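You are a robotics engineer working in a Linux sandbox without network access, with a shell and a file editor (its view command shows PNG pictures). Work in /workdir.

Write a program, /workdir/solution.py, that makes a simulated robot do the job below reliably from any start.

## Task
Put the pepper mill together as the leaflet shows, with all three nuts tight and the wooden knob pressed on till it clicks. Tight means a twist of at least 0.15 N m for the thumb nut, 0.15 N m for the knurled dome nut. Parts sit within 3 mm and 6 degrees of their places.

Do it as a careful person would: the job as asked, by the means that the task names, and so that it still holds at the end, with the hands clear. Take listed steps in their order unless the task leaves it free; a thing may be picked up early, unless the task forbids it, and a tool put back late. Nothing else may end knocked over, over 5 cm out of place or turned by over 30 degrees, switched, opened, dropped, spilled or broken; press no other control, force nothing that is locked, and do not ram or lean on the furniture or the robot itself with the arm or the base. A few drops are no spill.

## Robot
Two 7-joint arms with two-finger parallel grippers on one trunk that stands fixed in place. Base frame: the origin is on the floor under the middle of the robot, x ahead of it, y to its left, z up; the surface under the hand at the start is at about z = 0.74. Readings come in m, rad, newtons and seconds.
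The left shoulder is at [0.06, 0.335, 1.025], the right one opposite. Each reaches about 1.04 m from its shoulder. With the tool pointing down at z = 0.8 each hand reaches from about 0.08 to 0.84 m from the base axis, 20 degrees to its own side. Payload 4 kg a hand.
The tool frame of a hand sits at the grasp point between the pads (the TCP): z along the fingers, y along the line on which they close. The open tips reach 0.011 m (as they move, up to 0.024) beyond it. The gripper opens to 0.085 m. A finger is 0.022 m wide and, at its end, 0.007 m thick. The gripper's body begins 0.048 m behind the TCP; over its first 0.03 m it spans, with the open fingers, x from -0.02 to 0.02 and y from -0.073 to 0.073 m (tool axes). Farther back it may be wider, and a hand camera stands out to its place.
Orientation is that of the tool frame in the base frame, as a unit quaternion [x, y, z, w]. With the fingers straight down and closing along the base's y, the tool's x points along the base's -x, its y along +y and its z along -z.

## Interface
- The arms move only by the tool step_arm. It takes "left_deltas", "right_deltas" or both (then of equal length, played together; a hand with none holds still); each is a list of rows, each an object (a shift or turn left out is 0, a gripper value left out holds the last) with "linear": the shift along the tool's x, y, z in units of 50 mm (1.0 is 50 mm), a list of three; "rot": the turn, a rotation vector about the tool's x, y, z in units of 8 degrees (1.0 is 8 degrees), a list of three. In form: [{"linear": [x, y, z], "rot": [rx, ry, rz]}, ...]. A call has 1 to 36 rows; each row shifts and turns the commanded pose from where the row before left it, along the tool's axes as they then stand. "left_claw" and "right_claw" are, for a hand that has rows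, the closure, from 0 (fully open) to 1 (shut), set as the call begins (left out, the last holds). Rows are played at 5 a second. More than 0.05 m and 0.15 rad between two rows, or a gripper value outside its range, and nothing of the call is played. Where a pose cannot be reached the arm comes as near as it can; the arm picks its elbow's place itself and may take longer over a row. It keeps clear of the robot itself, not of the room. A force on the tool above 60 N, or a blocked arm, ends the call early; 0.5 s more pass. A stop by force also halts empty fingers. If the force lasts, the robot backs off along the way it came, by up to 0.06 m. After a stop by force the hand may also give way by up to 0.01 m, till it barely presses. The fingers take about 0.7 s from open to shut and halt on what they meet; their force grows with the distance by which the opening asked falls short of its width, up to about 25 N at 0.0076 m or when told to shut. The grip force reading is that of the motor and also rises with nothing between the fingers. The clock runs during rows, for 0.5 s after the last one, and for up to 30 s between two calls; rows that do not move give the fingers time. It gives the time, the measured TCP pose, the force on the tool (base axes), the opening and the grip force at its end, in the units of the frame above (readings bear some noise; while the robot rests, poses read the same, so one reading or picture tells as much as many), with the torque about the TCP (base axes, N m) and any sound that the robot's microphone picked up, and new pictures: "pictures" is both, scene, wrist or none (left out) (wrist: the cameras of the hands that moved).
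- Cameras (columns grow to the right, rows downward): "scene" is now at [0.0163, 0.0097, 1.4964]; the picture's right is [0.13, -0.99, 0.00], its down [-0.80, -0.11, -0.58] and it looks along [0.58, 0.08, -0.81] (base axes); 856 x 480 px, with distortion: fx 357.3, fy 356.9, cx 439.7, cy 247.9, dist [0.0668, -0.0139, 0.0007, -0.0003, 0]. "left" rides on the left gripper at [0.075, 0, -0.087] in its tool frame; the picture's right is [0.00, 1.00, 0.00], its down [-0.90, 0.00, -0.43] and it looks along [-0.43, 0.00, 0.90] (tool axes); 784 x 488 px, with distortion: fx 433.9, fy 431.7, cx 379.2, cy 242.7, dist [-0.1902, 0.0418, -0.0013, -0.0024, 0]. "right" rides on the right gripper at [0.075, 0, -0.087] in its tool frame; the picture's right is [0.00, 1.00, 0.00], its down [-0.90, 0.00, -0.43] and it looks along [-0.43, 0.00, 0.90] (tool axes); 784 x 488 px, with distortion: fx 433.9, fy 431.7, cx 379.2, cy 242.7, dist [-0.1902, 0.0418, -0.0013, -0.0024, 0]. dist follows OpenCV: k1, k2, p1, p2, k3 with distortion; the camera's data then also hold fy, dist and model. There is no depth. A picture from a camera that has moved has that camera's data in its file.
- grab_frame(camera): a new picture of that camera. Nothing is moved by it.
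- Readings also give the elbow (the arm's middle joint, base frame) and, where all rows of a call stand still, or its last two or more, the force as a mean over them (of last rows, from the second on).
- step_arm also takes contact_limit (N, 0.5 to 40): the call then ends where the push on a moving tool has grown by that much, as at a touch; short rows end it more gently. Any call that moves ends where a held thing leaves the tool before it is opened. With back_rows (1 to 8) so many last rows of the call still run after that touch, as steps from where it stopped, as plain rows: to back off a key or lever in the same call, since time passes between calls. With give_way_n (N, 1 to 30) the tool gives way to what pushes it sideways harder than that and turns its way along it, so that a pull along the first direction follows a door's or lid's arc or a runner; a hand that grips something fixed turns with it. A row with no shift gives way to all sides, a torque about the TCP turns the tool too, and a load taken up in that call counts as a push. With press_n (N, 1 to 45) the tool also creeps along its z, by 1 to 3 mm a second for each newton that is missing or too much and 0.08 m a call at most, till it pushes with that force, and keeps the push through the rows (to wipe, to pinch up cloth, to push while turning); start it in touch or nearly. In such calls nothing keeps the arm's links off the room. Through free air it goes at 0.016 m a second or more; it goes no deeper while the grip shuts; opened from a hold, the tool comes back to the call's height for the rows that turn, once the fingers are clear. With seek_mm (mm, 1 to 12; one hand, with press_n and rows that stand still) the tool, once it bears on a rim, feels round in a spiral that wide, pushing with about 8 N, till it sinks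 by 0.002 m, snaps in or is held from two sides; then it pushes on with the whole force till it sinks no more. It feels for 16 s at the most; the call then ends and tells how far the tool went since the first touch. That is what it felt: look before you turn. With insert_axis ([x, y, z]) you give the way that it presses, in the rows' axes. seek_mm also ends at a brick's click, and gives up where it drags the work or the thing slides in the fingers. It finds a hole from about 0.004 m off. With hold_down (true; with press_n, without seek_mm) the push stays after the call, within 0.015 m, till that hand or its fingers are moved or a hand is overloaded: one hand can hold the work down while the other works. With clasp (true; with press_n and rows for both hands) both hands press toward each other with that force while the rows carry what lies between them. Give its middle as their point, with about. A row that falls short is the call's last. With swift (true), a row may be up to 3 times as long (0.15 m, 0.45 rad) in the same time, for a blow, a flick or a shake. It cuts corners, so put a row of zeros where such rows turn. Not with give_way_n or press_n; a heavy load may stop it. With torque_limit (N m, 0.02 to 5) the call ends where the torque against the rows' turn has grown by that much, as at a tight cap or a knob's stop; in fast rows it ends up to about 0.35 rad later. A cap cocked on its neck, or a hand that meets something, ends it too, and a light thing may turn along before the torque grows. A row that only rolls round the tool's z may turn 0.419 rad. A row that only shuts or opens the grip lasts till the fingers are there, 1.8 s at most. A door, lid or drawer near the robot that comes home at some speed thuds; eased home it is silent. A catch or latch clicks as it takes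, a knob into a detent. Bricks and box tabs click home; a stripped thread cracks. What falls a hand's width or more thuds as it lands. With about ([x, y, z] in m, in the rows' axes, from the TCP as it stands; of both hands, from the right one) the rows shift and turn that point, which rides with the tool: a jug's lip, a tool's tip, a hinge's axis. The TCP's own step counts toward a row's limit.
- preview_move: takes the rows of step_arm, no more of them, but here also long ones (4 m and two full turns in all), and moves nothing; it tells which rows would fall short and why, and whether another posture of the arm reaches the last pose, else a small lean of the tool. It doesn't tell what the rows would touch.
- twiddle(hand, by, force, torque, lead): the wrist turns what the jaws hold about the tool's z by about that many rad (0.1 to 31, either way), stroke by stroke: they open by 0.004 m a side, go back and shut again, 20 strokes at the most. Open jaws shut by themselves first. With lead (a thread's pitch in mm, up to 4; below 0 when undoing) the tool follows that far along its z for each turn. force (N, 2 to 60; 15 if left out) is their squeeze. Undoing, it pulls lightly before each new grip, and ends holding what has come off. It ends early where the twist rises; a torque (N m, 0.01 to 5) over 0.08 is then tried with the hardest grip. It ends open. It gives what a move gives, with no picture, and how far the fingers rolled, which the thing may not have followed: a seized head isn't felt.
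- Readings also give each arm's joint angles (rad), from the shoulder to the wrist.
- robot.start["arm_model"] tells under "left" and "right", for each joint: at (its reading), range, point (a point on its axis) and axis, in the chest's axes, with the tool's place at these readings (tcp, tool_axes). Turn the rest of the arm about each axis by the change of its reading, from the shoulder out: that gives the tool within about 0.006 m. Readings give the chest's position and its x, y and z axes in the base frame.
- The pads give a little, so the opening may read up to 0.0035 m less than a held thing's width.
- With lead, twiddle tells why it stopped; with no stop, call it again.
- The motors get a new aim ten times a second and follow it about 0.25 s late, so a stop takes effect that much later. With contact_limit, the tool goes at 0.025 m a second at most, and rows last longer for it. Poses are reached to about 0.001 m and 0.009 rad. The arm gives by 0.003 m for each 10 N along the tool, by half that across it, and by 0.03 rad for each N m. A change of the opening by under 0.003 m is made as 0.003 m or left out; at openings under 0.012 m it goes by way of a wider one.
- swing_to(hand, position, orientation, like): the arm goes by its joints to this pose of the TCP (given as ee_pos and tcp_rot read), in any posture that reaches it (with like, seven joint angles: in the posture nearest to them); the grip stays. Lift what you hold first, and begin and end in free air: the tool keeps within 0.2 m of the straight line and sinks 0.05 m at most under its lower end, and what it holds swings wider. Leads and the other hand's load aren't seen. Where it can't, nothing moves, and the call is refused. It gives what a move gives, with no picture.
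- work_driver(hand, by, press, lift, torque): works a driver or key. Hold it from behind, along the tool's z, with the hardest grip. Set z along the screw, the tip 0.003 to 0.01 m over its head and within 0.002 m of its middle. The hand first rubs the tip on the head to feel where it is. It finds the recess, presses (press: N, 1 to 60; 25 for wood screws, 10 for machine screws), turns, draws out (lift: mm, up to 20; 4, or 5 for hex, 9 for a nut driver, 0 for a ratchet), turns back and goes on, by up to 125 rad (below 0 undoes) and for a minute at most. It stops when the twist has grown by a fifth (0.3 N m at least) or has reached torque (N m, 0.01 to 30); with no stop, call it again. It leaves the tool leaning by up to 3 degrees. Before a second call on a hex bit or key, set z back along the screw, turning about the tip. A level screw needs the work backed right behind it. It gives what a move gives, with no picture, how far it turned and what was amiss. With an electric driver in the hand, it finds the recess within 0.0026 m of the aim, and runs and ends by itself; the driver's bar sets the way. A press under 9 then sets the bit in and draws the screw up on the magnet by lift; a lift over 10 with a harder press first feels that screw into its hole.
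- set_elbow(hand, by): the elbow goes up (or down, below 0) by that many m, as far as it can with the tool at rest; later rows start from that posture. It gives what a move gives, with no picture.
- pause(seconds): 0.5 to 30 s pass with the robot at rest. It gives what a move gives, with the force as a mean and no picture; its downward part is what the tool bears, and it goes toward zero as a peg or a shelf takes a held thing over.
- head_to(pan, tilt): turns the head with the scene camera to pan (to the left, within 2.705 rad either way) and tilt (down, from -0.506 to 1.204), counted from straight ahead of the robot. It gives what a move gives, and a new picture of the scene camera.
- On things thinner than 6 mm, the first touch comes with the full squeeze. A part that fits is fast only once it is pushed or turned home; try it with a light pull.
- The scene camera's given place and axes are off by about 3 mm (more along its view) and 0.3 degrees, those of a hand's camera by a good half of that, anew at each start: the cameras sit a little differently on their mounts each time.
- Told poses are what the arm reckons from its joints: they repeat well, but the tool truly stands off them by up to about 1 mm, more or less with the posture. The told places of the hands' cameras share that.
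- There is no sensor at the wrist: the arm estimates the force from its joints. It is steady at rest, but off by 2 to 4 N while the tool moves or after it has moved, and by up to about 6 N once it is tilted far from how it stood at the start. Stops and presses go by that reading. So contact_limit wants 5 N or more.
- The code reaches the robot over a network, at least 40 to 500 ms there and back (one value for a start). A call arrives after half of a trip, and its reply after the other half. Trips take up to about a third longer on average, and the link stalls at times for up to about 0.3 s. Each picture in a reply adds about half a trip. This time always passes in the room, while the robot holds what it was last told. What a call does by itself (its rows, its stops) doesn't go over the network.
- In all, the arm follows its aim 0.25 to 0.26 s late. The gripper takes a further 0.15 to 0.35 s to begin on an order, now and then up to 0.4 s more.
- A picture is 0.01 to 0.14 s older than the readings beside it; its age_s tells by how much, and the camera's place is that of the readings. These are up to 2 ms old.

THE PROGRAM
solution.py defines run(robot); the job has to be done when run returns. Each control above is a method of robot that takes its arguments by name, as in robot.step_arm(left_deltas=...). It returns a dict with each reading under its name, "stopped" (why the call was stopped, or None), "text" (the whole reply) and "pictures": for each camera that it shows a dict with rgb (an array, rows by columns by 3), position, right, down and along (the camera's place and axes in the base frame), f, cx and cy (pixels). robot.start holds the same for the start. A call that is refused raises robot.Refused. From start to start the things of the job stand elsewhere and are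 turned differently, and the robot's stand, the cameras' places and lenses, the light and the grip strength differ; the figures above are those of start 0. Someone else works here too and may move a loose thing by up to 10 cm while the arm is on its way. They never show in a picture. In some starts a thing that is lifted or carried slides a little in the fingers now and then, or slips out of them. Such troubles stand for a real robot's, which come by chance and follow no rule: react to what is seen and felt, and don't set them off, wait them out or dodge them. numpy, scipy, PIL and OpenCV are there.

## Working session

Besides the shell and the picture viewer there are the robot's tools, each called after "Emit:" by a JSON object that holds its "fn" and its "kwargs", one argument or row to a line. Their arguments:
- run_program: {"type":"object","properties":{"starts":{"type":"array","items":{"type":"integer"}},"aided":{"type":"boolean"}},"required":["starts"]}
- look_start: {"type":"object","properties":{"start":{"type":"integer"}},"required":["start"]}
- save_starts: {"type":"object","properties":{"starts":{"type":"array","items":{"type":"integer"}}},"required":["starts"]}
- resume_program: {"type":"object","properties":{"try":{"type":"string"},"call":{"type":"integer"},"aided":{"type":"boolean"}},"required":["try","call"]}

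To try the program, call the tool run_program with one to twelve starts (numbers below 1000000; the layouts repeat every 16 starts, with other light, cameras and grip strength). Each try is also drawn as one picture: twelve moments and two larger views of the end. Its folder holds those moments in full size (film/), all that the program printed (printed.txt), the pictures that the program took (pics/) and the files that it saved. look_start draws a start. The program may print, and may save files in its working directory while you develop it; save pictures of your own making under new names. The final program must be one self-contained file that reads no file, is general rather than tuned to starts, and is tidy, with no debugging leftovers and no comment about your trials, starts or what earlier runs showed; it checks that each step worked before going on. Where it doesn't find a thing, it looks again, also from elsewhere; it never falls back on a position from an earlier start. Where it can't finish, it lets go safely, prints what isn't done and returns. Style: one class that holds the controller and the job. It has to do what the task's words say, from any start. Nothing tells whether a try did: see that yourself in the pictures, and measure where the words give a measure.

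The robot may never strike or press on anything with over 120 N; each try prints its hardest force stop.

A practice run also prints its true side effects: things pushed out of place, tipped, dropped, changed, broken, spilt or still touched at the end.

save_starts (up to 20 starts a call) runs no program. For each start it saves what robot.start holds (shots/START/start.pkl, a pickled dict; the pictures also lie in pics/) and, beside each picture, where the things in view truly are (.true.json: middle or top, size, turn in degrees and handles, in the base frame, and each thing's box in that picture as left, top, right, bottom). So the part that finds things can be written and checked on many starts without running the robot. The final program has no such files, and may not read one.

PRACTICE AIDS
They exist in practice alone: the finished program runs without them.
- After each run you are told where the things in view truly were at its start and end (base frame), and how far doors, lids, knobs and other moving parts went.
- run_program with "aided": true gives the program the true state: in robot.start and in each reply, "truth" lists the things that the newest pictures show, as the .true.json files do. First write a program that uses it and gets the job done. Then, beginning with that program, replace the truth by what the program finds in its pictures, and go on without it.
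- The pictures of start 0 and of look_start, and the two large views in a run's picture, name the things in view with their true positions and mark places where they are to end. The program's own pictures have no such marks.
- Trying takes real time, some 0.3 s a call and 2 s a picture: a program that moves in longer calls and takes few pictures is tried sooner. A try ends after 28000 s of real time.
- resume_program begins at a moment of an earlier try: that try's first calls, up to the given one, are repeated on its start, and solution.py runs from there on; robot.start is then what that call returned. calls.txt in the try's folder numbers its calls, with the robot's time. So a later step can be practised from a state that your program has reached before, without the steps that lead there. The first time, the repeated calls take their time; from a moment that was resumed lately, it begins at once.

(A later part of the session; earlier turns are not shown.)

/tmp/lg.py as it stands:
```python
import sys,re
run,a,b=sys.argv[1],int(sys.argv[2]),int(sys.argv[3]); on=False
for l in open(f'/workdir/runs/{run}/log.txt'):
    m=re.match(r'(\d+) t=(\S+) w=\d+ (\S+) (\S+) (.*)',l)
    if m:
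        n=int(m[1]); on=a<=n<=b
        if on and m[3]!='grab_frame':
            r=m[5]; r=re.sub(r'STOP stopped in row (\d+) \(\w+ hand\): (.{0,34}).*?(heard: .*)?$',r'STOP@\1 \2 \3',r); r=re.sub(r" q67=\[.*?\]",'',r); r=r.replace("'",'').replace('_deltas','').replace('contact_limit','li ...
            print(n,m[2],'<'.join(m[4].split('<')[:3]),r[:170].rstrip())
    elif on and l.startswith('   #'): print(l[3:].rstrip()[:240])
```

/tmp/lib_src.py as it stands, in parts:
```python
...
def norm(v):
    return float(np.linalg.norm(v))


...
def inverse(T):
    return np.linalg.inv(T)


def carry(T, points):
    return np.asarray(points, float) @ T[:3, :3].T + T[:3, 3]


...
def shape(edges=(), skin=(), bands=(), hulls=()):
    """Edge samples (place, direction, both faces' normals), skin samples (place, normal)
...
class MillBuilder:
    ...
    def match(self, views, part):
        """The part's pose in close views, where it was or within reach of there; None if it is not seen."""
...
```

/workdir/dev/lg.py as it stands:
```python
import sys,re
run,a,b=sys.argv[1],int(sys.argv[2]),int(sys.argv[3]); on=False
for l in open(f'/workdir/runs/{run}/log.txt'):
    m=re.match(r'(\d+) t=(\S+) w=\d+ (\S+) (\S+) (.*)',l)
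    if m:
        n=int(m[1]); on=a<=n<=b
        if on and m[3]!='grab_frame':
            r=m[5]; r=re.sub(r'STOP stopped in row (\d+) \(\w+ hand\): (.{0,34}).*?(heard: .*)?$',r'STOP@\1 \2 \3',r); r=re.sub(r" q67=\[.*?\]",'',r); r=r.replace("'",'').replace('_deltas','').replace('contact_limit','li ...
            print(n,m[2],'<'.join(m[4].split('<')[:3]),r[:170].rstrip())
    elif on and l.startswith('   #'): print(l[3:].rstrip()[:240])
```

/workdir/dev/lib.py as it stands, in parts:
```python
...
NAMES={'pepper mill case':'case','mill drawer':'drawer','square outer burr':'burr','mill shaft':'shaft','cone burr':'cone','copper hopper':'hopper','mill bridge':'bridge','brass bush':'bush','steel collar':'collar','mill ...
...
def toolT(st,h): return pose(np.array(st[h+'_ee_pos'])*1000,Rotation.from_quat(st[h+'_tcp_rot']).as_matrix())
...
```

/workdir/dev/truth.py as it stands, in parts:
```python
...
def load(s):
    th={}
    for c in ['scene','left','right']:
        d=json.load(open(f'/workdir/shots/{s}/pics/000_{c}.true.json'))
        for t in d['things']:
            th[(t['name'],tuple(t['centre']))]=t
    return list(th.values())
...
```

```bash
cd /workdir; python3 dev/lg.py 012_start1 160 176 | cut -c1-200; echo; python3 dev/lg.py 012_start8 33 74 | cut -c1-200; dev/py ct.py 012_start8
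```

```text
# gauge drawer case 0.70 d[-0.2  1.4 -1.7] -0.3 | HELD 0.66 [   1.3 -179.2   13.6] lean[-0.9 -0.2] y0.9 d[-0.5 -0.2 -0. ]
162 382.4 steer<slide_in<fit {left: 1, lim: 6.0} l:[421.6, -100.7, 792.0] F[0.6, -0.2, 0.1] g6.8/30.6
163 383.2 steer<slide_in<fit {left: 1, lim: 6.0} l:[422.3, -101.7, 791.9] F[-0.3, -0.8, 0.8] g6.8/30.8
164 384.7 steer<slide_in<fit {left: 4, lim: 7} l:[438.3, -95.2, 791.5] F[-0.7, 0.9, 0.1] g6.8/30.8
# gauge drawer case 0.72 d[ 1.  -1.5 -0.5] -0.1 | HELD 0.74 [  -0.5 -157.6   10.4] lean[0.2 0.4] y-0.1 d[ 0.8 -0.7 -1. ]
167 387.3 steer<slide_in<fit {left: 1, lim: 6.0} l:[438.9, -95.3, 792.5] F[-1.6, 1.6, -0.2] g6.8/31.1
168 388.1 steer<slide_in<fit {left: 1, lim: 6.0} l:[441.8, -93.4, 791.7] F[0.0, 0.3, 0.2] g6.8/30.8
169 390.8 steer<slide_in<fit {left: 10, lim: 7} l:[485.7, -80.1, 791.2] F[-0.6, 1.8, -0.1] g7.2/31.1
# gauge drawer case 0.69 d[-0.2  0.  -0.7] 0.0 | HELD 0.71 [   0.4 -107.6   10.6] lean[0.3 0.6] y-0.2 d[-0.2 -1.  -0.3]
172 393.5 set_fingers<let_go<release {left: 1, left_claw: 0.755} l:[485.5, -80.6, 792.0] F[0.1, 0.1, 0.0] g21.2/0.2
173 395.2 let_go<release<fit {left: 5} l:[485.0, -81.0, 832.0] F[0.3, 1.6, -0.3] g21.2/0.0
# gauge drawer case 0.72 d[ 0.1  0.1 -0.7] 0.1 | drawer 0.67 [   1.5 -109.1    0.9] lean[ 6.8 -0.1] y0.8
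# TROUBLE drawer the drawer did not stay on its seat
# CHECKPOINT trouble 175 cpu 119
176 398.6 clear_hands<build {seconds: 1}

33 87.0 travel<watch<fit {right: 16, right_claw: 0.0} r:[597.9, -39.4, 855.7] F[-1.1, -1.5, -0.5] g85.3/0.1
# gauge drawer case 0.69 d[-0.3  0.1 -0.3] 0.1 | HELD 0.56 [   1.1 -175.6   40.2] lean[ 0.7 -0.9] y0.3 d[-0.8  0.2  1. ]
36 90.5 steer<slide_in<fit {left: 6, lim: 6.0} l:[494.3, 84.3, 793.8] F[-0.5, -1.0, -0.8] g6.7/35.6
# gauge drawer case 0.69 d[-0.1 -0.9  0.7] 0.0 | HELD 0.69 [  -0.  -175.1   10.5] lean[-0.6  0.8] y-0.1 d[-0.2 -0.2  1.5]
39 93.1 steer<slide_in<fit {left: 1, lim: 6.0} l:[494.7, 84.8, 793.8] F[-0.9, -0.8, 0.0] g6.7/36.0
40 93.8 steer<slide_in<fit {left: 1, lim: 6.0} l:[496.4, 85.2, 793.6] F[-1.6, -0.1, 0.0] g6.7/36.2
41 95.0 steer<slide_in<fit {left: 3, lim: 7} l:[509.3, 85.3, 792.9] F[-0.7, 0.7, -0.2] g6.7/36.1
# gauge drawer case 0.65 d[0.2 0.6 0.5] -0.1 | HELD 0.72 [  -0.3 -160.5   10.4] lean[-0.3  0.1] y-0.1 d[-0.  -0.2 -0.3]
44 97.2 steer<slide_in<fit {left: 1, lim: 6.0} l:[510.3, 84.3, 794.3] F[-0.6, 0.9, 0.4] g6.7/35.5
45 98.0 steer<slide_in<fit {left: 1, lim: 6.0} l:[512.1, 85.1, 792.8] F[-0.8, 0.6, -0.3] g6.7/35.8
46 100.6 steer<slide_in<fit {left: 10, lim: 7} l:[560.4, 85.3, 792.4] F[0.1, -1.2, 0.1] g6.7/35.5
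# gauge drawer case 0.66 d[-0.1  0.1 -0.1] 0.0 | HELD 0.66 [   0.1 -108.6    9.8] lean[ 0.5 -0. ] y0.3 d[-0.5 -0.   1. ]
49 103.3 set_fingers<let_go<release {left: 1, left_claw: 0.755} l:[560.3, 85.3, 792.9] F[0.1, -1.1, 0.7] g20.9/0.1
50 104.9 let_go<release<fit {left: 5} l:[560.7, 85.1, 833.2] F[-1.2, -1.4, 0.6] g20.9/0.0
# gauge drawer case 0.66 d[-0.2  0.2 -0.3] 0.0 | drawer 0.53 [  -0.7 -110.9    0.7] lean[ 4.6 -0.3] y-0.5
# TROUBLE drawer the drawer did not stay on its seat
# CHECKPOINT trouble 52 cpu 81
53 107.8 clear_hands<persist<build {seconds: 1}
54 110.2 steer<clear_hands<persist {left: 9, lim: 15} l:[560.4, 85.2, 873.6] F[-0.3, -0.6, 0.5] g20.9/0.1
55 112.4 steer<clear_hands<persist {right: 8, lim: 15} r:[597.9, -38.9, 896.0] F[0.2, -1.4, -1.0] g85.3/0.0
56 116.3 travel<park<clear_hands {left: 16, right: 16} l:[348.8, 499.5, 1039.3] F[0.7, 0.1, 0.2] g20.9/0.0 r:[350.0, -500.9, 1040.2] F[-1.0, -0.2, -0.1] g85.3/0.1
57 120.5 travel<study<find_case {left: 14, left_claw: 0.0} l:[652.8, 135.6, 1016.3] F[-0.8, -0.4, -0.9] g85.3/0.2
59 128.6 travel<study<find_case {left: 36, left_claw: 0.0} l:[594.2, 35.4, 1015.9] F[0.1, -0.9, 0.1] g85.3/0.1
# find case 0.52 [-0.4 -0.2 -1.2]
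61 131.8 travel<study<inspect {left: 7, left_claw: 0.0} l:[572.6, 40.7, 886.9] F[-0.1, -1.0, 0.4] g85.3/0.0
63 140.0 travel<study<inspect {left: 36, left_claw: 0.0} l:[581.1, 89.8, 886.7] F[-0.2, -0.6, 0.7] g85.3/0.0
# match drawer 0.58 [598.8  62.  762.8] T8 y-91 |
# plan drawer left 0.75 [554.3  38.4 783.3] lean 8 yaw -91 grip [24.   3.2 43.1] goal [493.2  36.5 793.8] lean 0 yaw -90
65 146.2 travel<bring<take {left: 9, left_claw: 0.755} l:[546.8, 38.2, 837.3] F[-0.7, -1.5, 0.4] g20.9/0.0
# sight drawer [ 0.  0. -0.] 0.69 0.56 0.54
67 148.9 steer<take<fetch {left: 9, lim: 8} l:[552.4, 38.8, 796.5] F[-0.2, -1.5, 0.1] g20.9/0.1
68 150.1 steer<take<fetch {left: 3, lim: 8} l:[554.2, 38.7, 782.8] F[-0.5, -0.4, 0.2] g20.9/0.1
# sight drawer [ 0.4  0.1 -0.1] 0.55 0.52
70 151.8 set_fingers<take<fetch {left: 1, left_claw: 1.0} l:[554.1, 38.7, 783.3] F[-0.6, -0.5, 0.3] g6.7/35.4
# gripped drawer 6.70 [23.8 -3.2 42.8] [24.  -3.2 43.1]
71 153.6 take<fetch<assemble {left: 5} l:[553.7, 39.2, 823.6] F[-0.4, -1.7, -5.4] g9.3/35.8
72 155.4 travel<bring<fit {left: 10} l:[523.7, 38.4, 942.6] F[-0.9, -1.8, -0.6] g0.0/28.6 STOP@6 the held thing left the tool; the
# TROUBLE drawer stopped in row 6 (left hand): the held thing left the tool; the commanded pose is now the measured one
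# CHECKPOINT trouble 72 cpu 86
73 157.0 clear_hands<persist<build {seconds: 1}
74 159.4 steer<clear_hands<persist {left: 9, lim: 15} l:[521.0, 38.6, 983.3] F[0.4, -0.6, -0.1] g0.0/29.4
35 drawer: case err [0.1 0.3 0.2] -0.0 | drawer true [   1.  -131.    56.5] err [-0.4 -0.3  1.3] yaw 0.0/0.3 tilt 1
38 drawer: case err [ 0.  -0.6  1.2] -0.0 | drawer true [  -0.  -130.    28.5] err [ 0.3 -0.4 -1.5] yaw 0.0/-0.1 tilt 2
43 drawer: case err [0.2 0.1 1. ] -0.1 | drawer true [  -0.  -115.    28.5] err [-0.3 -0.9 -1.4] yaw 0.0/-0.1 tilt 1
48 drawer: case err [0.1 0.2 0.4] -0.1 | drawer true [ -0.  -64.   28.5] err [-0.1 -0.2 -1.4] yaw 0.0/0.3 tilt 1
52 drawer: case err [-0.1  0.4  0.2] -0.0 | drawer true [ -1.  -66.   24.5] err [ 0.5 -1.9 -3.3] yaw 0.0/-0.5 tilt 8
```

```bash
cd /workdir; python3 dev/lg.py 012_start5 82 96 | cut -c1-200; echo ...; python3 dev/lg.py 012_start5 140 172 | cut -c1-220;  dev/py ct.py 012_start5 100 280
```

```text
82 203.5 travel<park<study {right: 14} r:[349.5, -500.2, 1039.7] F[-0.3, -1.5, 2.1] g85.3/0.0
83 206.4 travel<study<inspect {left: 9, left_claw: 0.0} l:[459.8, 233.0, 842.7] F[-0.2, 0.6, -0.4] g85.3/0.1
85 211.6 travel<study<inspect {left: 17, left_claw: 0.0} l:[456.9, 215.5, 842.7] F[-1.4, -0.2, 0.0] g85.3/0.0
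# match burr 0.32 [452.7 225.2 753.6] T0 y49 | 0.30 [452.7 225.1 753.5] T0 y49 | 0.04 [464.1 205.1 767.5] T94 y86 |
# plan burr left 0.85 [452.7 225.2 780.8] lean 0 yaw 49 grip [ 0.   0.  42.1] goal [580.2  19.4 839.4] lean 0 yaw -80
87 218.6 travel<bring<take {left: 13, left_claw: 0.367} l:[452.2, 224.0, 835.9] F[-0.9, -0.8, -0.2] g54.3/0.0
# sight burr [-0.4  0.8  0.3] 0.48 0.53 0.58
89 222.2 steer<take<fetch {left: 9, lim: 8} l:[452.4, 224.7, 795.2] F[0.4, -1.3, -0.7] g54.3/0.0
90 223.7 steer<take<fetch {left: 3, lim: 8} l:[452.1, 226.1, 781.5] F[0.2, -1.2, -1.4] g54.3/0.0
# sight burr [-0.8  0.4  0.5] 0.76 0.72
92 226.6 set_fingers<take<fetch {left: 1, left_claw: 1.0} l:[452.0, 225.9, 781.4] F[-0.7, -0.4, -1.3] g40.0/36.6
# gripped burr 40.00 [ 1.  -0.  42.1] [-0.   0.  42.1]
93 228.5 take<fetch<assemble {left: 5} l:[452.0, 225.8, 821.2] F[-0.3, -0.3, -1.9] g40.0/36.8
94 230.2 travel<bring<fit {left: 34} l:[451.8, 225.8, 942.3] F[-0.2, 0.3, -0.8] g29.6/0.1 STOP@4 the held thing left the tool; the
# TROUBLE outer burr stopped in row 4 (left hand): the held thing left the tool; the commanded pose is now the measured one
# CHECKPOINT trouble 94 cpu 94
95 232.1 clear_hands<persist<build {seconds: 1}
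96 234.7 steer<clear_hands<persist {left: 8, lim: 15} l:[451.0, 225.7, 982.1] F[0.1, -0.1, -1.2] g0.0/26.1
...
140 359.0 travel<bring<take {left: 32, left_claw: 0.719} l:[727.7, 258.7, 889.1] F[-0.7, -1.6, -0.1] g23.9/0.1
# sight shaft [-0.   0.  -0.1] 0.34 0.55 0.26
142 362.4 steer<take<fetch {left: 8, lim: 8} l:[728.0, 259.4, 849.2] F[-0.3, 0.5, -0.1] g23.9/0.0
143 363.9 steer<take<fetch {left: 3, lim: 8} l:[729.4, 260.2, 835.9] F[-0.8, -0.4, -1.0] g23.9/0.1
# sight shaft [-1.2 -1.  -1. ] 0.46 0.43
145 366.5 set_fingers<take<fetch {left: 1, left_claw: 1.0} l:[728.6, 260.0, 835.7] F[-1.9, -0.3, -0.5] g9.9/37.1
# gripped shaft 9.90 [-1.3  0.  88.2] [-0.   0.  86.6]
146 368.5 take<fetch<assemble {left: 5} l:[729.0, 259.6, 875.8] F[-0.6, -0.3, -3.1] g9.9/37.1
147 371.7 travel<bring<fit {left: 11} l:[582.3, 21.0, 976.4] F[-0.8, -0.3, -1.2] g9.9/36.7
# watch right [240   0  62] 5.00
148 375.9 travel<watch<fit {right: 15, right_claw: 0.0} r:[580.8, -77.8, 894.6] F[-0.5, -2.4, 0.5] g85.3/0.0
# gauge shaft case 0.73 d[ 1.6  0.2 -0.9] -0.1 | HELD 0.53 [  1.    0.4 148. ] lean[0.6 1.2] y0.1 d[-0.3  0.3  0.7]
151 382.8 steer<lower<pass_ledge {left: 16, lim: 6.0} l:[583.3, 22.6, 899.4] F[-1.1, -0.6, -1.9] g9.9/36.8
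# gauge shaft case 0.62 d[ 0.1 -0.5 -0.1] 0.2 | HELD 0.56 [ 0.4  0.8 80.5] lean[ 0.  -5.1] y-0.6 d[ 6.5  0.4 -9.5]
154 387.5 steer<lower<pass_ledge {left: 5, lim: 6.0} l:[583.2, 16.8, 886.8] F[-1.3, 0.8, -2.0] g9.9/37.0
155 388.7 steer<lower<pass_ledge {left: 1, lim: 6.0} l:[583.9, 15.8, 885.0] F[-2.7, 1.7, -0.3] g9.9/37.0
156 391.1 steer<lower<pass_ledge {left: 7, lim: 6.0} l:[583.3, 15.6, 878.3] F[-2.5, 1.4, 0.3] g9.9/36.3
# ledge shaft 64.00 try 0 [ 0.5 -0.2 59.4] [0. 0.]
157 392.7 steer<lower<fit {left: 2, lim: 6.0} l:[583.4, 15.4, 878.2] F[-1.2, 0.9, -1.3] g9.9/36.6 STOP@2 the force on the tool changed by a
158 394.8 steer<lower<fit {left: 11, lim: 6.0} l:[583.4, 15.4, 878.2] F[-1.8, -0.7, -0.4] g9.9/36.7 STOP@5 the force on the tool changed by a
# gauge shaft case 0.69 d[-0.1  0.3  0.3] -0.1 | HELD 0.48 [ 5.3  0.2 58.7] lean[-0.  -2.9] y0.9 d[-2.3  0.6  0. ]
161 399.0 steer<lower<fit {left: 2, lim: 6.0} l:[583.3, 15.4, 878.2] F[-1.7, -0.7, -0.6] g9.9/37.2 STOP@2 the force on the tool changed by a
162 401.0 steer<lower<fit {left: 10, lim: 6.0} l:[583.4, 15.4, 878.2] F[-1.5, 0.0, -1.2] g9.9/36.3 STOP@6 the force on the tool changed by a
# gauge shaft case 0.68 d[ 0.1 -0.   0.3] -0.0 | HELD 0.43 [ 8.2  0.5 58.1] lean[ 0.2 -4. ] y0.5 d[-1.7  0.7  0.5]
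165 405.4 steer<lower<fit {left: 2, lim: 6.0} l:[583.4, 15.4, 878.2] F[-1.4, -0.2, -1.3] g9.9/36.7 STOP@2 the force on the tool changed by a
166 407.2 steer<lower<fit {left: 10, lim: 6.0} l:[583.3, 15.4, 878.2] F[-1.5, 0.0, -0.5] g9.9/36.6 STOP@5 the force on the tool changed by a
# gauge shaft case 0.69 d[ 0.  -0.   0.4] 0.0 | HELD 0.38 [ 9.6  1.1 58.2] lean[ 0.6 -5. ] y0.7 d[-0.4  1.  -0.2]
169 414.0 fit<assemble<persist {left: 16} l:[583.7, 15.7, 968.0] F[-1.2, 0.9, -1.1] g9.9/37.1
# TROUBLE shaft the shaft did not come down to its seat
# CHECKPOINT trouble 169 cpu 117
170 416.0 clear_hands<persist<build {seconds: 1}
171 418.7 steer<clear_hands<persist {right: 9, lim: 15} r:[582.2, -78.4, 935.0] F[-0.4, -1.3, -0.2] g85.3/0.0
172 423.0 travel<park<clear_hands {left: 16, right: 16} l:[351.4, 499.4, 1041.3] F[-2.7, -0.7, -2.2] g9.9/37.3 r:[349.4, -499.8, 1039.8] F[-1.7, -0.2, 1.4] g85.3/0.1
120 outer burr: case err [1.9 0.4 0.3] -0.3 | burr true [  3.4   1.4 160.5] err [ 0.4  0.  -0.9] yaw 90.0/-0.4 tilt 179
123 outer burr: case err [1.8 0.5 0.3] -0.3 | burr true [ 0.3  0.9 96.5] err [ 0.  -0.6 -0.4] yaw 90.0/0.0 tilt 179
130 outer burr: case err [0.3 0.4 0.2] -0.2 | burr true [ 0.3  0.9 73.5] err [-0.  -0.5 -0.4] yaw 90.0/0.0 tilt 179
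134 outer burr: case err [0.2 0.6 0.1] -0.3 | burr true [ 0.3  0.9 73.5] err [-0.1 -0.5 -0.6] yaw 90.0/0.1 tilt 180
150 shaft: case err [ 1.8  0.8 -0.4] -0.4 | shaft true [  1.3   0.7 203.5] err [ 0.9 -0.9 -1. ] tilt 2
153 shaft: case err [1.9 0.3 0.4] -0.2 | shaft true [  0.5   1.9 126.5] err [-4.9 -1.   8.3] tilt 3
160 shaft: case err [1.9 0.7 0.8] -0.3 | shaft true [  4.2   0.2 105.5] err [-1.7  0.   7.6] tilt 5
164 shaft: case err [1.9 0.6 0.8] -0.3 | shaft true [  4.2   0.2 105.5] err [0.1 0.2 7. ] tilt 5
168 shaft: case err [2.  0.6 0.9] -0.3 | shaft true [  4.2   0.2 105.5] err [0.6 0.4 7. ] tilt 5
182 shaft: case err [2.  0.8 0.6] -0.3 | shaft true [ -0.4  -3.1 194.5] err [-0.3 -0.1  0.6] tilt 10
185 shaft: case err [1.8 0.7 0.4] -0.3 | shaft true [  1.1  -0.3 124.5] err [-0.4 -0.3  0.4] tilt 0
192 shaft: case err [2.2 0.8 0.5] -0.3 | shaft true [  0.3   0.9 105.5] err [ 0.  -1.1  0.3] tilt 0
196 shaft: case err [ 1.9  1.1 -0.2] -0.4 | shaft true [  0.1  -0.1 105.5] err [ 0.2 -0.2  0.6] tilt 0
212 cone burr: case err [-0.7  0.9  0.4] -0.3 | shaft true [  0.1  -0.1 105.5] err [-2.8 -0.  -0.7] tilt 0 | cone true [  2.3   0.5 193.5] err [-1.4  0.1 -0.5] tilt 1
215 cone burr: case err [-0.2  0.6  0.7] -0.3 | shaft true [  0.1  -0.1 105.5] err [-0.7 -0.2 -0.9] tilt 0 | cone true [ -4.8   0.8 187.5] err [-0.7 -0.2 -0.7] tilt 6
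225 cone burr: case err [-0.1  0.7  0.1] -0.3 | shaft true [  1.3   0.7 105.5] err [-1.3 -0.3 -0.9] tilt 1 | cone true [  1.3   0.7 115.5] err [-1.2 -0.5 -0.3] tilt 2
232 cone burr: case err [ 0.2  0.8 -0.2] -0.2 | shaft true [  1.3   0.7 105.5] err [-1.4 -0.3 -0.8] tilt 1 | cone true [ 1.3  0.7 85.5] err [-3.2 -1.2  0.1] tilt 1
236 cone burr: case err [-0.3  0.7 -0.1] -0.3 | cone true [ 1.3  0.7 85.5] err [-3.2 -0.5 -0.4] tilt 0
252 hopper: case err [ 2.8 -1.7 -1.2] -0.4 | hopper true [  2.1  -0.4 190.5] err [-2.   1.7  4.6] tilt 1
255 hopper: case err [ 2.  -1.8 -0.3] -0.3 | hopper true [  2.9  -1.6 110.5] err [-1.3  1.3  1.8] tilt 6
262 hopper: case err [ 2.3 -1.7 -0.3] -0.3 | hopper true [ 1.9 -1.4 97.5] err [-2.3  1.   3.6] tilt 4
266 hopper: case err [ 2.3 -2.  -0.6] -0.3 | hopper true [ 0.9 -1.3 96.5] err [-14.4   0.3   2. ] tilt 2
269 hopper: case err [ 2.3 -2.1 -0.5] -0.2 | hopper true [ 0.9 -1.3 96.5] err [-14.2   0.2   1.9] tilt 2
```

```bash
cd /workdir; python3 dev/lg.py 012_start12 270 306 | cut -c1-200; dev/py ct.py 012_start12 130 300; echo ...; python3 dev/lg.py 012_start14 112 159 | cut -c1-200;  dev/py ct.py 012_start14
```

```text
# match hopper 0.52 [702.9 323.7 765.6] T12 y-19 | 0.48 [702.9 323.8 765.5] T11 y-38 | 0.07 [711.  278.8 787.3] T75 y168 |
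# plan hopper left 1.41 [667.2 336.3 804.1] lean 9 yaw 71 grip [  0.  -44.8  50.2] goal [487.2  20.9 865.8] lean 20 yaw 107
271 550.3 travel<bring<take {left: 9, left_claw: 0.781} l:[661.1, 338.2, 856.1] F[1.0, 1.7, 0.0] g18.7/0.0
# sight hopper [-0.1  0.3 -0.3] 0.42 0.78 0.78
273 553.0 steer<take<fetch {left: 8, lim: 8} l:[665.3, 337.7, 817.3] F[1.9, -0.3, 0.3] g18.7/0.1
274 554.1 steer<take<fetch {left: 3, lim: 8} l:[666.7, 336.1, 803.0] F[0.7, 1.3, 2.4] g18.7/0.1
# sight hopper [-0.2  0.1  0.2] 0.79 0.78
276 555.9 set_fingers<take<fetch {left: 1, left_claw: 1.0} l:[667.3, 336.1, 804.1] F[1.3, 0.9, 1.3] g4.3/40.6
# gripped hopper 4.30 [ -0.4 -24.4  61.7] [ -0.  -24.4  62.8]
277 557.5 take<fetch<assemble {left: 5} l:[667.1, 336.8, 843.2] F[1.4, 0.9, -0.1] g4.3/40.7
278 561.1 travel<bring<fit {left: 14} l:[489.2, 20.9, 962.3] F[1.1, 0.1, -0.2] g4.3/40.3
# watch right [240  30  72] 5.33
279 565.2 travel<watch<fit {right: 16, right_claw: 0.0} r:[584.1, -62.4, 901.1] F[-0.8, -0.3, -0.4] g85.1/0.0
# gauge hopper case 0.73 d[ 1.1 -1.8 -0.4] -0.0 | HELD 0.33 [ -1.8   6.  167.4] lean[0.2 0.2] y15.2 d[ 0.9 -0.1  6.4]
282 570.7 steer<lower<pass_ledge {left: 15, lim: 6.0} l:[483.3, 19.6, 889.5] F[0.4, 1.6, -1.3] g4.3/40.1
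# gauge hopper case 0.68 d[-0.3  0.1 -0.2] 0.0 | HELD 0.33 [-1.1 -0.7 93.3] lean[-0.1  0.4] y15.3 d[-0.6  0.7  0.9]
285 572.9 steer<lower<pass_ledge {left: 1, lim: 6.0} l:[484.0, 18.5, 889.0] F[1.5, 1.4, 0.8] g4.3/40.3
286 573.7 steer<lower<pass_ledge {left: 1, lim: 6.0} l:[483.3, 19.3, 885.7] F[-0.4, 0.5, -1.0] g4.3/40.2
287 575.5 steer<lower<pass_ledge {left: 6, lim: 6.0} l:[484.2, 19.6, 879.4] F[0.7, -1.0, 1.6] g4.3/40.4
# ledge hopper 88.00 try 0 [-0.5  0.7 83.5] [0. 0.]
288 576.5 steer<lower<fit {left: 2, lim: 6.0} l:[484.2, 19.2, 877.5] F[-2.4, -0.1, 5.3] g4.3/40.3
289 578.7 steer<lower<fit {left: 8, lim: 6.0} l:[484.8, 20.3, 865.3] F[2.0, 1.1, -0.2] g4.3/39.9
# gauge hopper case 0.66 d[ 0.4 -0.6 -0.8] -0.1 | HELD 0.38 [-5.1  2.5 71. ] lean[-0.7  2.8] y16.6 d[ 0.  -0.4 -0.4]
# gauge hopper case 0.66 d[ 0.  -0.  -0.6] 0.0 | HELD 0.42 [-5.   1.7 71.4] lean[-1.9  2.9] y16.8 d[ 0.3 -0.9 -1.4]
# gauge hopper case 0.66 d[ 0.1 -0.1 -0.6] -0.0 | HELD 0.43 [-4.6  1.3 71.7] lean[-2.2  2.7] y16.8 d[ 0.3 -0.9 -0.6]
296 588.0 fit<assemble<persist {left: 17} l:[482.8, 19.7, 966.8] F[2.5, -0.2, -1.2] g4.0/40.5
# TROUBLE hopper the hopper did not come down to its seat
# CHECKPOINT trouble 296 cpu 169
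297 589.6 clear_hands<persist<build {seconds: 1}
298 592.0 steer<clear_hands<persist {right: 9, lim: 15} r:[585.4, -64.2, 941.7] F[-0.6, -1.1, -0.8] g85.1/0.0
299 598.2 travel<park<clear_hands {left: 28, right: 28} l:[351.7, 502.2, 1036.3] F[3.0, -0.3, -0.9] g4.0/40.0 r:[347.0, -499.5, 1037.7] F[0.5, -0.4, -0.5] g85.1/0.0
300 602.2 travel<study<find_case {right: 15, right_claw: 0.0} r:[561.5, -32.5, 1017.0] F[0.3, -1.2, -1.3] g85.1/0.1
302 609.0 travel<study<find_case {right: 29, right_claw: 0.0} r:[465.1, 81.7, 1017.1] F[0.3, -1.5, -0.9] g85.1/0.1
# find case 0.37 [-2.  -1.1 -3. ]
304 618.0 travel<park<bring {right: 34} r:[347.8, -499.4, 1037.4] F[0.2, -0.6, -1.8] g85.1/0.1
305 619.6 travel<bring<fit {left: 29} l:[369.2, 434.0, 1029.3] F[0.6, 0.3, -1.2] g0.0/35.1 STOP@6 the held thing left the tool; the  heard: thud stopped in row 6 (left hand): the held thing left th
# TROUBLE hopper stopped in row 6 (left hand): the held thing left the tool; the commanded pose is now the measured one
# CHECKPOINT trouble 305 cpu 172
306 621.2 clear_hands<persist<build {seconds: 1}
152 drawer: case err [ 5.5 -2.8 -0.6] 0.3 | drawer true [ -0.8 -74.   23.5] err [-6.8  2.8  0.4] yaw -2.0/-1.5 tilt 8
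158 drawer: case err [ 4.9 -3.  -0.2] 0.6 | drawer true [  0.3 -16.   25.5] err [-2.6  1.3  2.3] yaw 0.0/0.9 tilt 0
164 drawer: case err [ 5.5 -3.3  0.1] 0.0 | drawer true [ -0.7 -14.   25.5] err [1.8 1.  4.2] yaw 0.0/0.3 tilt 0
181 outer burr: case err [0.1 0.4 0.6] -0.4 | burr true [  5.8  -2.2 164.5] err [ 0.2  0.1 -0.8] yaw 1.0/0.9 tilt 1
184 outer burr: case err [0.2 0.8 0.7] -0.2 | burr true [-0.2 -1.  97.5] err [ 0.2  0.5 -1.6] yaw 0.0/0.2 tilt 1
191 outer burr: case err [0.  0.9 0.7] -0.2 | burr true [ 0.8 -0.  73.5] err [-0.5  0.6 -0.4] yaw 0.0/0.4 tilt 1
195 outer burr: case err [0.3 1.  0.6] -0.2 | burr true [ 0.8 -0.  73.5] err [-0.5  0.7 -0.9] yaw 0.0/-0.1 tilt 0
211 shaft: case err [0.4 0.2 0.9] -0.2 | shaft true [ -0.1   1.  203.5] err [-0.3 -0.1 -0.5] tilt 0
214 shaft: case err [-0.   0.6  1. ] -0.2 | shaft true [  1.9   0.9 125.5] err [-1.  -0.6 -1.3] tilt 0
221 shaft: case err [0.2 0.8 0.8] -0.2 | shaft true [  0.9   1.  105.5] err [-0.5 -0.5 -0. ] tilt 1
225 shaft: case err [0.2 0.7 0.8] -0.3 | shaft true [  0.8  -0.  105.5] err [-0.6 -0.1 -0.2] tilt 0
241 cone burr: case err [0.5 0.3 1.1] -0.3 | shaft true [  0.8  -0.  105.5] err [ 2.2  0.1 -0.8] tilt 0 | cone true [  0.9   1.  194.5] err [-0.5  0.8 -1.4] tilt 1
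244 cone burr: case err [0.7 0.5 0.9] -0.2 | shaft true [  0.8  -0.  105.5] err [ 1.   0.2 -1.1] tilt 0 | cone true [  6.8  -0.2 187.5] err [-1.1  0.4 -0.5] tilt 1
254 cone burr: case err [0.3 0.8 0.9] -0.2 | shaft true [  0.8  -0.  105.5] err [-0.6  0.1 -0.5] tilt 0 | cone true [  0.8  -0.  116.5] err [-0.6 -0.1 -1.4] tilt 0
261 cone burr: case err [0.4 0.8 0.9] -0.3 | shaft true [  0.9   1.  105.5] err [-0.3 -0.4 -0.9] tilt 0 | cone true [ 0.9  1.  85.5] err [-0.6 -0.6 -0.1] tilt 0
265 cone burr: case err [0.2 0.8 0.9] -0.2 | cone true [ 0.9  1.  85.5] err [-0.6 -0.3 -0.5] tilt 0
281 hopper: case err [ 1.3 -1.   0.1] -0.2 | hopper true [  1.8  -0.1 191.5] err [-3.5  6.  -4.1] tilt 2
284 hopper: case err [ 1.  -0.9  0.3] -0.2 | hopper true [  3.6  -5.1 119.5] err [-4.6  4.5 -6.2] tilt 2
291 hopper: case err [ 0.5 -0.5 -0.3] -0.3 | hopper true [ 0.8 -2.  95.5] err [-4.9  4.8 -4.6] tilt 0
293 hopper: case err [ 0.5 -0.5 -0.1] -0.3 | hopper true [ 0.8 -2.  95.5] err [-4.7  4.4 -4.1] tilt 0
295 hopper: case err [ 0.6 -0.6 -0.1] -0.3 | hopper true [ 0.8 -2.  95.5] err [-4.4  4.1 -3.9] tilt 0
...
# gauge outer burr case 0.63 d[ 0.7  0.2 -3.7] -0.2 | HELD 0.74 [-0.8 -0.1 59.5] lean[0.3 0.3] y-0.0 d[-0.2  0.7  0.2]
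113 250.6 set_fingers<let_go<release {left: 1, left_claw: 0.367} l:[521.0, 111.2, 837.5] F[-0.4, 1.1, 0.9] g53.6/0.0
114 252.2 let_go<release<fit {left: 4} l:[521.6, 111.2, 878.1] F[-0.3, 0.6, 0.5] g53.6/0.0
# gauge outer burr case 0.68 d[-0.  -0.4 -3.4] 0.1 | outer burr 0.80 [-1.1 -0.4 57.8] lean[-0.1  0. ] y-0.5
# CHECKPOINT shaft 116 cpu 103
117 258.7 travel<park<study {right: 16} r:[350.0, -500.4, 1042.4] F[2.2, -1.4, -0.5] g85.2/0.0
118 261.4 travel<study<inspect {left: 10, left_claw: 0.0} l:[684.8, 337.1, 919.9] F[-0.1, 0.7, -0.1] g85.2/0.0
120 267.1 travel<study<inspect {left: 22, left_claw: 0.0} l:[694.0, 282.4, 919.5] F[-1.7, 0.3, 2.5] g85.2/0.1
# match shaft 0.71 [679.8 308.6 799.8] T1 y-90 | 0.52 [679.8 308.8 796.7] T0 y-0 | 0.17 [618.3 281.2 756. ] T90 y0 |
# plan shaft left 0.04 [679.8 309.1 832.1] lean 1 yaw -90 grip [ 0.   0.  86.6] goal [521.4 112.2 873.3] lean 0 yaw -84
122 276.3 travel<bring<take {left: 23, left_claw: 0.719} l:[680.5, 308.1, 887.3] F[-1.0, 0.0, -0.2] g24.1/0.0
# sight shaft [ 0.1  0.4 -2.1] 0.60 0.68 0.57
124 279.5 steer<take<fetch {left: 9, lim: 8} l:[679.4, 309.9, 843.4] F[0.6, 0.5, 0.7] g24.1/0.2
125 280.8 steer<take<fetch {left: 3, lim: 8} l:[680.3, 308.9, 830.0] F[0.5, -0.4, 1.6] g24.1/0.1
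# sight shaft [0.1 1.5 0.6] 0.59 0.70
127 282.7 set_fingers<take<fetch {left: 1, left_claw: 1.0} l:[680.2, 308.9, 830.5] F[0.2, -0.6, 1.8] g10.0/26.1
# gripped shaft 10.00 [ 1.6 -0.  86. ] [-0.   0.  86.6]
128 284.5 take<fetch<assemble {left: 5} l:[680.3, 308.6, 870.6] F[-2.6, 0.5, -0.8] g10.0/25.7
129 287.4 travel<bring<fit {left: 10} l:[522.6, 111.8, 971.7] F[-0.2, -1.4, -1.6] g10.0/25.8
# watch right [240   0  62] 5.00
130 291.6 travel<watch<fit {right: 16, right_claw: 0.0} r:[521.3, 10.7, 892.6] F[-0.8, -0.5, -0.6] g85.2/0.1
# gauge shaft case 0.67 d[ 0.4  0.2 -3.3] -0.1 | HELD 0.53 [ -1.7   1.1 149.1] lean[-0.3  0.8] y-0.1 d[ 1.   0.1 -0.6]
133 297.8 steer<lower<pass_ledge {left: 16, lim: 6.0} l:[521.9, 110.6, 900.4] F[0.4, 0.3, -0.2] g10.0/26.3 STOP@16 the force on the tool changed by a
# gauge shaft case 0.69 d[ 0.   0.5 -3.5] 0.1 | HELD 0.51 [-1.1  0.1 69.7] lean[-0.5  0.1] y-0.7 d[0.7 0.4 8.8]
136 300.9 steer<lower<pass_ledge {left: 1, lim: 6.0} l:[521.0, 109.4, 900.5] F[0.9, 1.6, 2.2] g10.0/26.0
137 302.4 steer<lower<pass_ledge {left: 2, lim: 6.0} l:[520.9, 108.6, 900.8] F[0.9, 0.2, 0.6] g10.0/25.6 STOP@2 the force on the tool changed by a
138 304.2 steer<lower<pass_ledge {left: 10, lim: 6.0} l:[521.2, 109.4, 900.5] F[-1.7, -0.3, 0.3] g10.0/25.0 STOP@6 the force on the tool changed by a
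# ledge shaft 64.00 try 0 [-0.  -0.3 69.8] [0. 0.]
139 305.3 steer<lower<pass_ledge {left: 1, lim: 6.0} l:[519.8, 109.3, 900.4] F[-0.7, 1.3, -3.0] g10.0/25.9
# gauge shaft case 0.71 d[-0.2 -0.5 -3.3] -0.0 | HELD 0.55 [-1.   0.1 69.9] lean[1.  0.9] y-0.1 d[ 0.5  0.3 -0.4]
142 308.2 steer<lower<pass_ledge {left: 1, lim: 6.0} l:[522.2, 109.7, 900.4] F[-2.4, 1.4, 1.7] g10.0/26.1
143 309.6 steer<lower<pass_ledge {left: 2, lim: 6.0} l:[521.7, 110.2, 900.2] F[-1.8, -0.3, 3.2] g10.0/25.1 STOP@2 the force on the tool changed by a
144 311.7 steer<lower<pass_ledge {left: 10, lim: 6.0} l:[522.4, 109.9, 900.2] F[-0.9, 1.6, 1.1] g10.0/26.1 STOP@7 the force on the tool changed by a
# ledge shaft 64.00 try 1 [-0.1  0.8 69.7] [0. 0.]
145 312.7 steer<lower<pass_ledge {left: 1, lim: 6.0} l:[521.0, 109.4, 901.1] F[-1.6, 0.3, 0.9] g10.0/25.9
146 313.6 steer<lower<pass_ledge {left: 1, lim: 6.0} l:[521.3, 109.4, 900.3] F[-1.4, 0.2, 1.3] g10.0/25.2
147 315.0 steer<lower<pass_ledge {left: 2, lim: 6.0} l:[522.2, 108.4, 900.2] F[-1.2, 0.6, 1.3] g10.0/26.0 STOP@2 the force on the tool changed by a
148 316.9 steer<lower<pass_ledge {left: 10, lim: 6.0} l:[521.3, 108.9, 900.0] F[-1.0, 0.3, 0.6] g10.0/26.2 STOP@6 the force on the tool changed by a
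# ledge shaft 64.00 try 2 [ 1.1 -0.1 69.4] [0. 0.]
149 317.8 steer<lower<pass_ledge {left: 1, lim: 6.0} l:[521.0, 110.6, 900.6] F[-1.2, -0.3, -3.3] g10.0/25.6
# gauge shaft case 0.70 d[ 0.3  0.1 -3.6] -0.1 | HELD 0.54 [-3.4  0.2 70.8] lean[0.4 1.7] y0.1 d[ 0.   0.  -0.3]
152 320.7 steer<lower<pass_ledge {left: 1, lim: 6.0} l:[522.4, 111.5, 899.9] F[-1.8, -1.1, 2.1] g10.0/25.7
153 322.4 steer<lower<pass_ledge {left: 2, lim: 6.0} l:[521.3, 110.8, 899.9] F[-0.7, 0.1, -0.2] g10.0/26.1 STOP@2 the force on the tool changed by a
154 324.0 steer<lower<pass_ledge {left: 10, lim: 6.0} l:[522.6, 111.5, 900.2] F[-0.6, 2.4, 0.3] g10.0/25.6 STOP@4 the force on the tool changed by a
# ledge shaft 64.00 try 3 [-1.3  1.8 70.3] [0. 0.]
155 327.5 fit<assemble<persist {left: 14} l:[522.7, 111.5, 979.0] F[-1.8, 0.3, -0.8] g10.0/26.0
# TROUBLE shaft the shaft caught on its way down
# CHECKPOINT trouble 155 cpu 113
156 329.3 clear_hands<persist<build {seconds: 1}
157 331.6 steer<clear_hands<persist {right: 8, lim: 15} r:[521.4, 11.5, 933.2] F[0.2, 0.4, 0.8] g85.2/0.0
158 335.0 travel<park<clear_hands {left: 16, right: 16} l:[350.1, 499.7, 1042.0] F[-2.5, -0.5, 1.3] g0.0/19.6 r:[381.9, -406.5, 1022.4] F[0.2, -1.5, 0.2] g85.2/0.1 STOP@12 the held thing left the tool
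# TROUBLE shaft stopped in row 12 (left hand): the held thing left the tool; the commanded pose is now the measured one
# CHECKPOINT trouble 158 cpu 113
159 336.7 clear_hands<persist<build {seconds: 1}
35 drawer: case err [1.5 1.6 0.2] -0.6 | drawer true [   1.6 -131.9   67.5] err [ -3.   -1.9 -12.4] yaw 0.0/0.3 tilt 2
38 drawer: case err [ 2.  -0.6  0.6] -0.5 | drawer true [   4.  -129.3   43.5] err [ 6.5 -0.3 -0.3] yaw -1.0/0.3 tilt 1
43 drawer: case err [ 3.9 -0.6  0.4] 0.1 | drawer true [  -0.1 -120.7   28.5] err [-1.  -1.1 -1.9] yaw 3.0/2.5 tilt 1
57 drawer: case err [1.6 0.1 0.4] 0.1 | drawer true [  -3.2 -130.4   59.5] err [ 0.4 -1.  -2.6] yaw 0.0/0.1 tilt 0
60 drawer: case err [ 1.4  1.6 -0.5] 0.0 | drawer true [  -1.2 -130.6   33.5] err [ 0.7 -2.7 -2.5] yaw 0.0/0.3 tilt 0
65 drawer: case err [1.8 0.4 0. ] -0.2 | drawer true [  -1.4 -113.5   29.5] err [ 1.8 -0.3 -2.1] yaw 0.0/-0.0 tilt 1
70 drawer: case err [ 1.7 -0.6 -0.1] -0.2 | drawer true [ -0.  -62.4  30.5] err [ 0.2 -0.3 -3.2] yaw 0.0/0.2 tilt 0
74 drawer: case err [ 3.2 -0.8  1.1] 0.3 | drawer true [ -0.3 -64.4  25.5] err [ 4.  -0.3 -1.7] yaw 1.0/0.6 tilt 8
79 drawer: case err [ 1.1  0.3 -0.3] 0.6 | drawer true [ -0.3 -64.4  25.5] err [ 3.5 -0.1 -2. ] yaw 1.0/0.4 tilt 8
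85 drawer: case err [ 1.9  0.3 -0.3] 0.5 | drawer true [  0.1 -13.1  25.5] err [-1.   0.6  0.8] yaw 1.0/0.4 tilt 0
102 outer burr: case err [ 0.9  0.2 -3.2] 0.5 | burr true [  1.6   0.8 169.5] err [-1.4  0.3 -0.9] yaw 91.0/0.5 tilt 1
105 outer burr: case err [ 0.7  0.3 -3.3] 0.5 | burr true [ 1.5 -0.2 97.5] err [-1.2 -0.3 -0.9] yaw 90.0/-0.1 tilt 1
112 outer burr: case err [ 0.4  0.6 -3.2] 0.3 | burr true [ 0.5 -0.1 75.5] err [-1.2 -0.1 -1. ] yaw 90.0/-0.0 tilt 1
116 outer burr: case err [ 0.4  0.2 -2.9] 0.4 | burr true [-0.5  0.  73.5] err [-0.6 -0.4 -0.7] yaw 90.0/-0.5 tilt 0
132 shaft: case err [ 0.8  0.4 -2.8] 0.3 | shaft true [ -0.4   1.  175.5] err [-0.5  0.3 28.1] tilt 1
135 shaft: case err [ 0.8  0.9 -3. ] 0.4 | shaft true [  0.6   0.9 105.5] err [-1.6 -0.4 18.7] tilt 1
141 shaft: case err [ 0.6  0.4 -2.8] 0.4 | shaft true [  1.5  -0.2 105.5] err [-1.6 -0.7 18.9] tilt 1
151 shaft: case err [ 0.9  0.6 -3.1] 0.3 | shaft true [  0.5  -0.1 106.5] err [-2.3 -0.1 18.7] tilt 1
```

```bash
cd /workdir; grep -h calibrate runs/012_start{0,1,5,8,12,14}/log.txt; cat > dev/ht.py <<'E'
"""ht.py run: true middle of the held part in the tool frame at each picture"""
from lib import *
import re
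np.set_printoptions(precision=0)
for run in sys.argv[1:]:
  d='/workdir/runs/'+run; held=None; print(run); last=None
  for l in open(d+'/log.txt'):
    m=re.match(r'(\d+) t=(\S+) w=\d+ (\S+) (\S+) (.*)',l)
    if l.startswith('   # gripped'):
        held=l.split()[2]; f=glob.glob(f'{d}/v{pic:03d}?.pkl')[0]; a=pickle.load(open(f,'rb')); 
        c=[t for t in a['truth'] if NAMES.get(t['name'])==held]; T=toolT(a['st'],hand)
        if c:
            t=min(c,key=lambda t:norm(np.array(t['centre'])*1000-T[:3,3])); print(f"\n {held} {hand} @{pic} {carry(inverse(T),np.array(t['centre'])*1000)}T{t['tilt']}",end=' ->'); last=None
    if not m: continue
    n=int(m[1])
    if 'take' in m[4] and 'set_fingers' in m[4]: hand='left' if 'left_claw' in l else 'right'
    if 'release' in m[4] or 'left the tool' in l:
        if held and 'left the tool' in l: print(' LOST',n,end='')
        held=None
    if m[3]=='grab_frame':
        pic=n
        if held:
            a=pickle.load(open(glob.glob(f'{d}/v{n:03d}?.pkl')[0],'rb')); T=toolT(a['st'],hand); c=[t for t in a['truth'] if NAMES.get(t['name'])==held]
            if c:
                t=min(c,key=lambda t:norm(np.array(t['centre'])*1000-T[:3,3])); p=carry(inverse(T),np.array(t['centre'])*1000)
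                if last is None or norm(p-last[0])>1.8 or abs(t['tilt']-last[1])>1.5: print(f" {n}:{p}T{t['tilt']}",end=''); last=p,t['tilt']
  print()
E
dev/py ht.py 012_start{0,1,5,8,12,14} | sed 's/\. / /g; s/\.\]/]/g; s/\[ */[/g; s/  */ /g'
```

```text
   # calibrate left 0.83 [0.5 1.1 0.6] [0.2 0.3]
   # calibrate right 0.83 [-1.8 -0.4  2.2] [0.2 0.3]
   # calibrate left 0.81 [-0.3  0.  -0. ] [0.2 0.3]
   # calibrate right 0.83 [ 0.8 -1.3  4. ] [0.2 0.4]
   # calibrate left 0.82 [ 0.1 -0.8 -4.1] [0.2 0.4]
   # calibrate right 0.83 [-0.8  0.6  5.1] [0.2 0.3]
   # calibrate left 0.83 [ 0.9 -0.5 -0.5] [0.2 0.3]
   # calibrate right 0.79 [-1.3  0.1  3.9] [0.2 0.3]
   # calibrate left 0.84 [ 1.6 -0.6  0.5] [0.2 0.2]
   # calibrate right 0.77 [ 2.1 -2.2  4.1] [0.2 0.2]
   # calibrate left 0.78 [ 1.8 -0.1 -2.1] [0.2 0.3]
   # calibrate right 0.83 [0.6 1.3 1.7] [0.2 0.3]
012_start0

 drawer left @29 [-23 -42 24]T0 -> 34:[-23 -42 25]T1
 burr left @74 [-0 -1 27]T0 -> 79:[0 0 27]T1
 shaft left @104 [-0 0 32]T0 -> 109:[-1 0 33]T0
 cone left @140 [0 -1 30]T0 -> 145:[-0 0 30]T1
 hopper left @180 [-0 -32 40]T0 -> 185:[-0 -30 40]T1
 bridge right @210 [1 -1 20]T0 -> 215:[1 -1 20]T1
 nut right @246 [-2 0 22]T0 -> 251:[-1 -0 22]T1
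 nut right @292 [-0 -1 20]T0 -> 297:[0 -0 20]T1
 bush right @338 [-1 -1 23]T0 -> 343:[0 -0 23]T0
 collar right @385 [0 1 22]T0 -> 390:[0 -0 21]T1
 crank right @418 [35 -1 14]T0 -> 423:[34 -0 15]T1
 dome left @466 [-0 -0 21]T0 -> 472:[-1 -1 20]T1 481:[-2 0 18]T1 491:[-0 0 20]T1
 knob left @537 [-0 1 26]T0 -> 542:[-0 -0 27]T1
012_start1

 drawer left @29 [-25 -40 22]T0 -> 34:[-25 -42 22]T1
 drawer left @110 [-27 -40 23]T0 -> 115:[-26 -42 23]T1
012_start5

 nut right @28 [0 -0 19]T0 ->
 drawer left @46 [23 -44 18]T7 -> 51:[23 -43 20]T2
 burr left @91 [-1 -0 27]T0 -> LOST 94
 burr left @114 [-2 1 25]T180 -> 119:[-2 0 30]T179
 shaft left @144 [-1 -0 33]T0 -> 149:[-1 1 33]T2 159:[-0 0 33]T5 174:[-0 0 33]T2 181:[-1 0 34]T10 184:[-1 0 34]T0
 cone left @206 [11 -3 28]T20 -> 211:[10 0 28]T1 214:[10 0 27]T6 224:[10 0 28]T2
 hopper left @246 [-0 -34 44]T0 -> 251:[1 -30 44]T1 254:[1 -30 44]T6 261:[2 -30 43]T4 265:[1 -30 43]T2 LOST 273
012_start8

 drawer left @29 [-25 43 24]T0 -> 34:[-24 42 24]T1
 drawer left @69 [24 43 25]T8 -> LOST 72
012_start12

 drawer left @29 [24 41 17]T0 -> 34:[23 42 18]T0
 drawer left @70 [23 42 22]T8 -> 75:[24 42 24]T1 81:[24 42 25]T3 86:[25 41 26]T15 92:[25 41 26]T7 108:[24 43 27]T4 113:[25 41 27]T14 119:[24 41 27]T6 125:[25 41 27]T9
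 burr left @175 [-1 -0 26]T0 -> 180:[-2 -0 27]T1
 shaft left @205 [1 -0 32]T0 -> 210:[1 -0 33]T0
 cone left @235 [1 -1 29]T20 -> 240:[1 -1 29]T1
 hopper left @275 [-1 -33 43]T11 -> 280:[1 -28 44]T2 290:[0 -29 43]T0 301:[-0 -29 43]T21 LOST 305
012_start14

 drawer left @29 [-22 -42 15]T6 -> 34:[-22 -42 13]T2 56:[-22 -43 12]T0
 burr left @96 [-0 -1 23]T0 -> 101:[-0 0 22]T1
 shaft left @126 [1 -0 27]T0 -> 131:[1 -0 56]T1 150:[3 0 55]T1 LOST 158
```

```bash
cd /workdir; SIZE=420 COLS=4 ZOOM=0,0,185,75 dev/py gv.py 012_start12 281; cp /tmp/a.png /tmp/b.png;  SIZE=420 COLS=4 ZOOM=0,0,185,75 dev/py gv.py 012_start5 252; cp /tmp/a.png /tmp/c.png;  SIZE=420 COLS=4 ZOOM=0,0,185,75 dev/py gv.py 012_start0 186; python3 -c "
import cv2,numpy as np
ims=[cv2.imread(f'/tmp/{k}.png') for k in 'bca']; w=max(i.shape[1] for i in ims)
cv2.imwrite('/tmp/a.png',np.vstack([np.pad(i,((0,0),(0,w-i.shape[1]),(0,0)))[:,:860] for i in ims]))"
```

```text
(no output)
```

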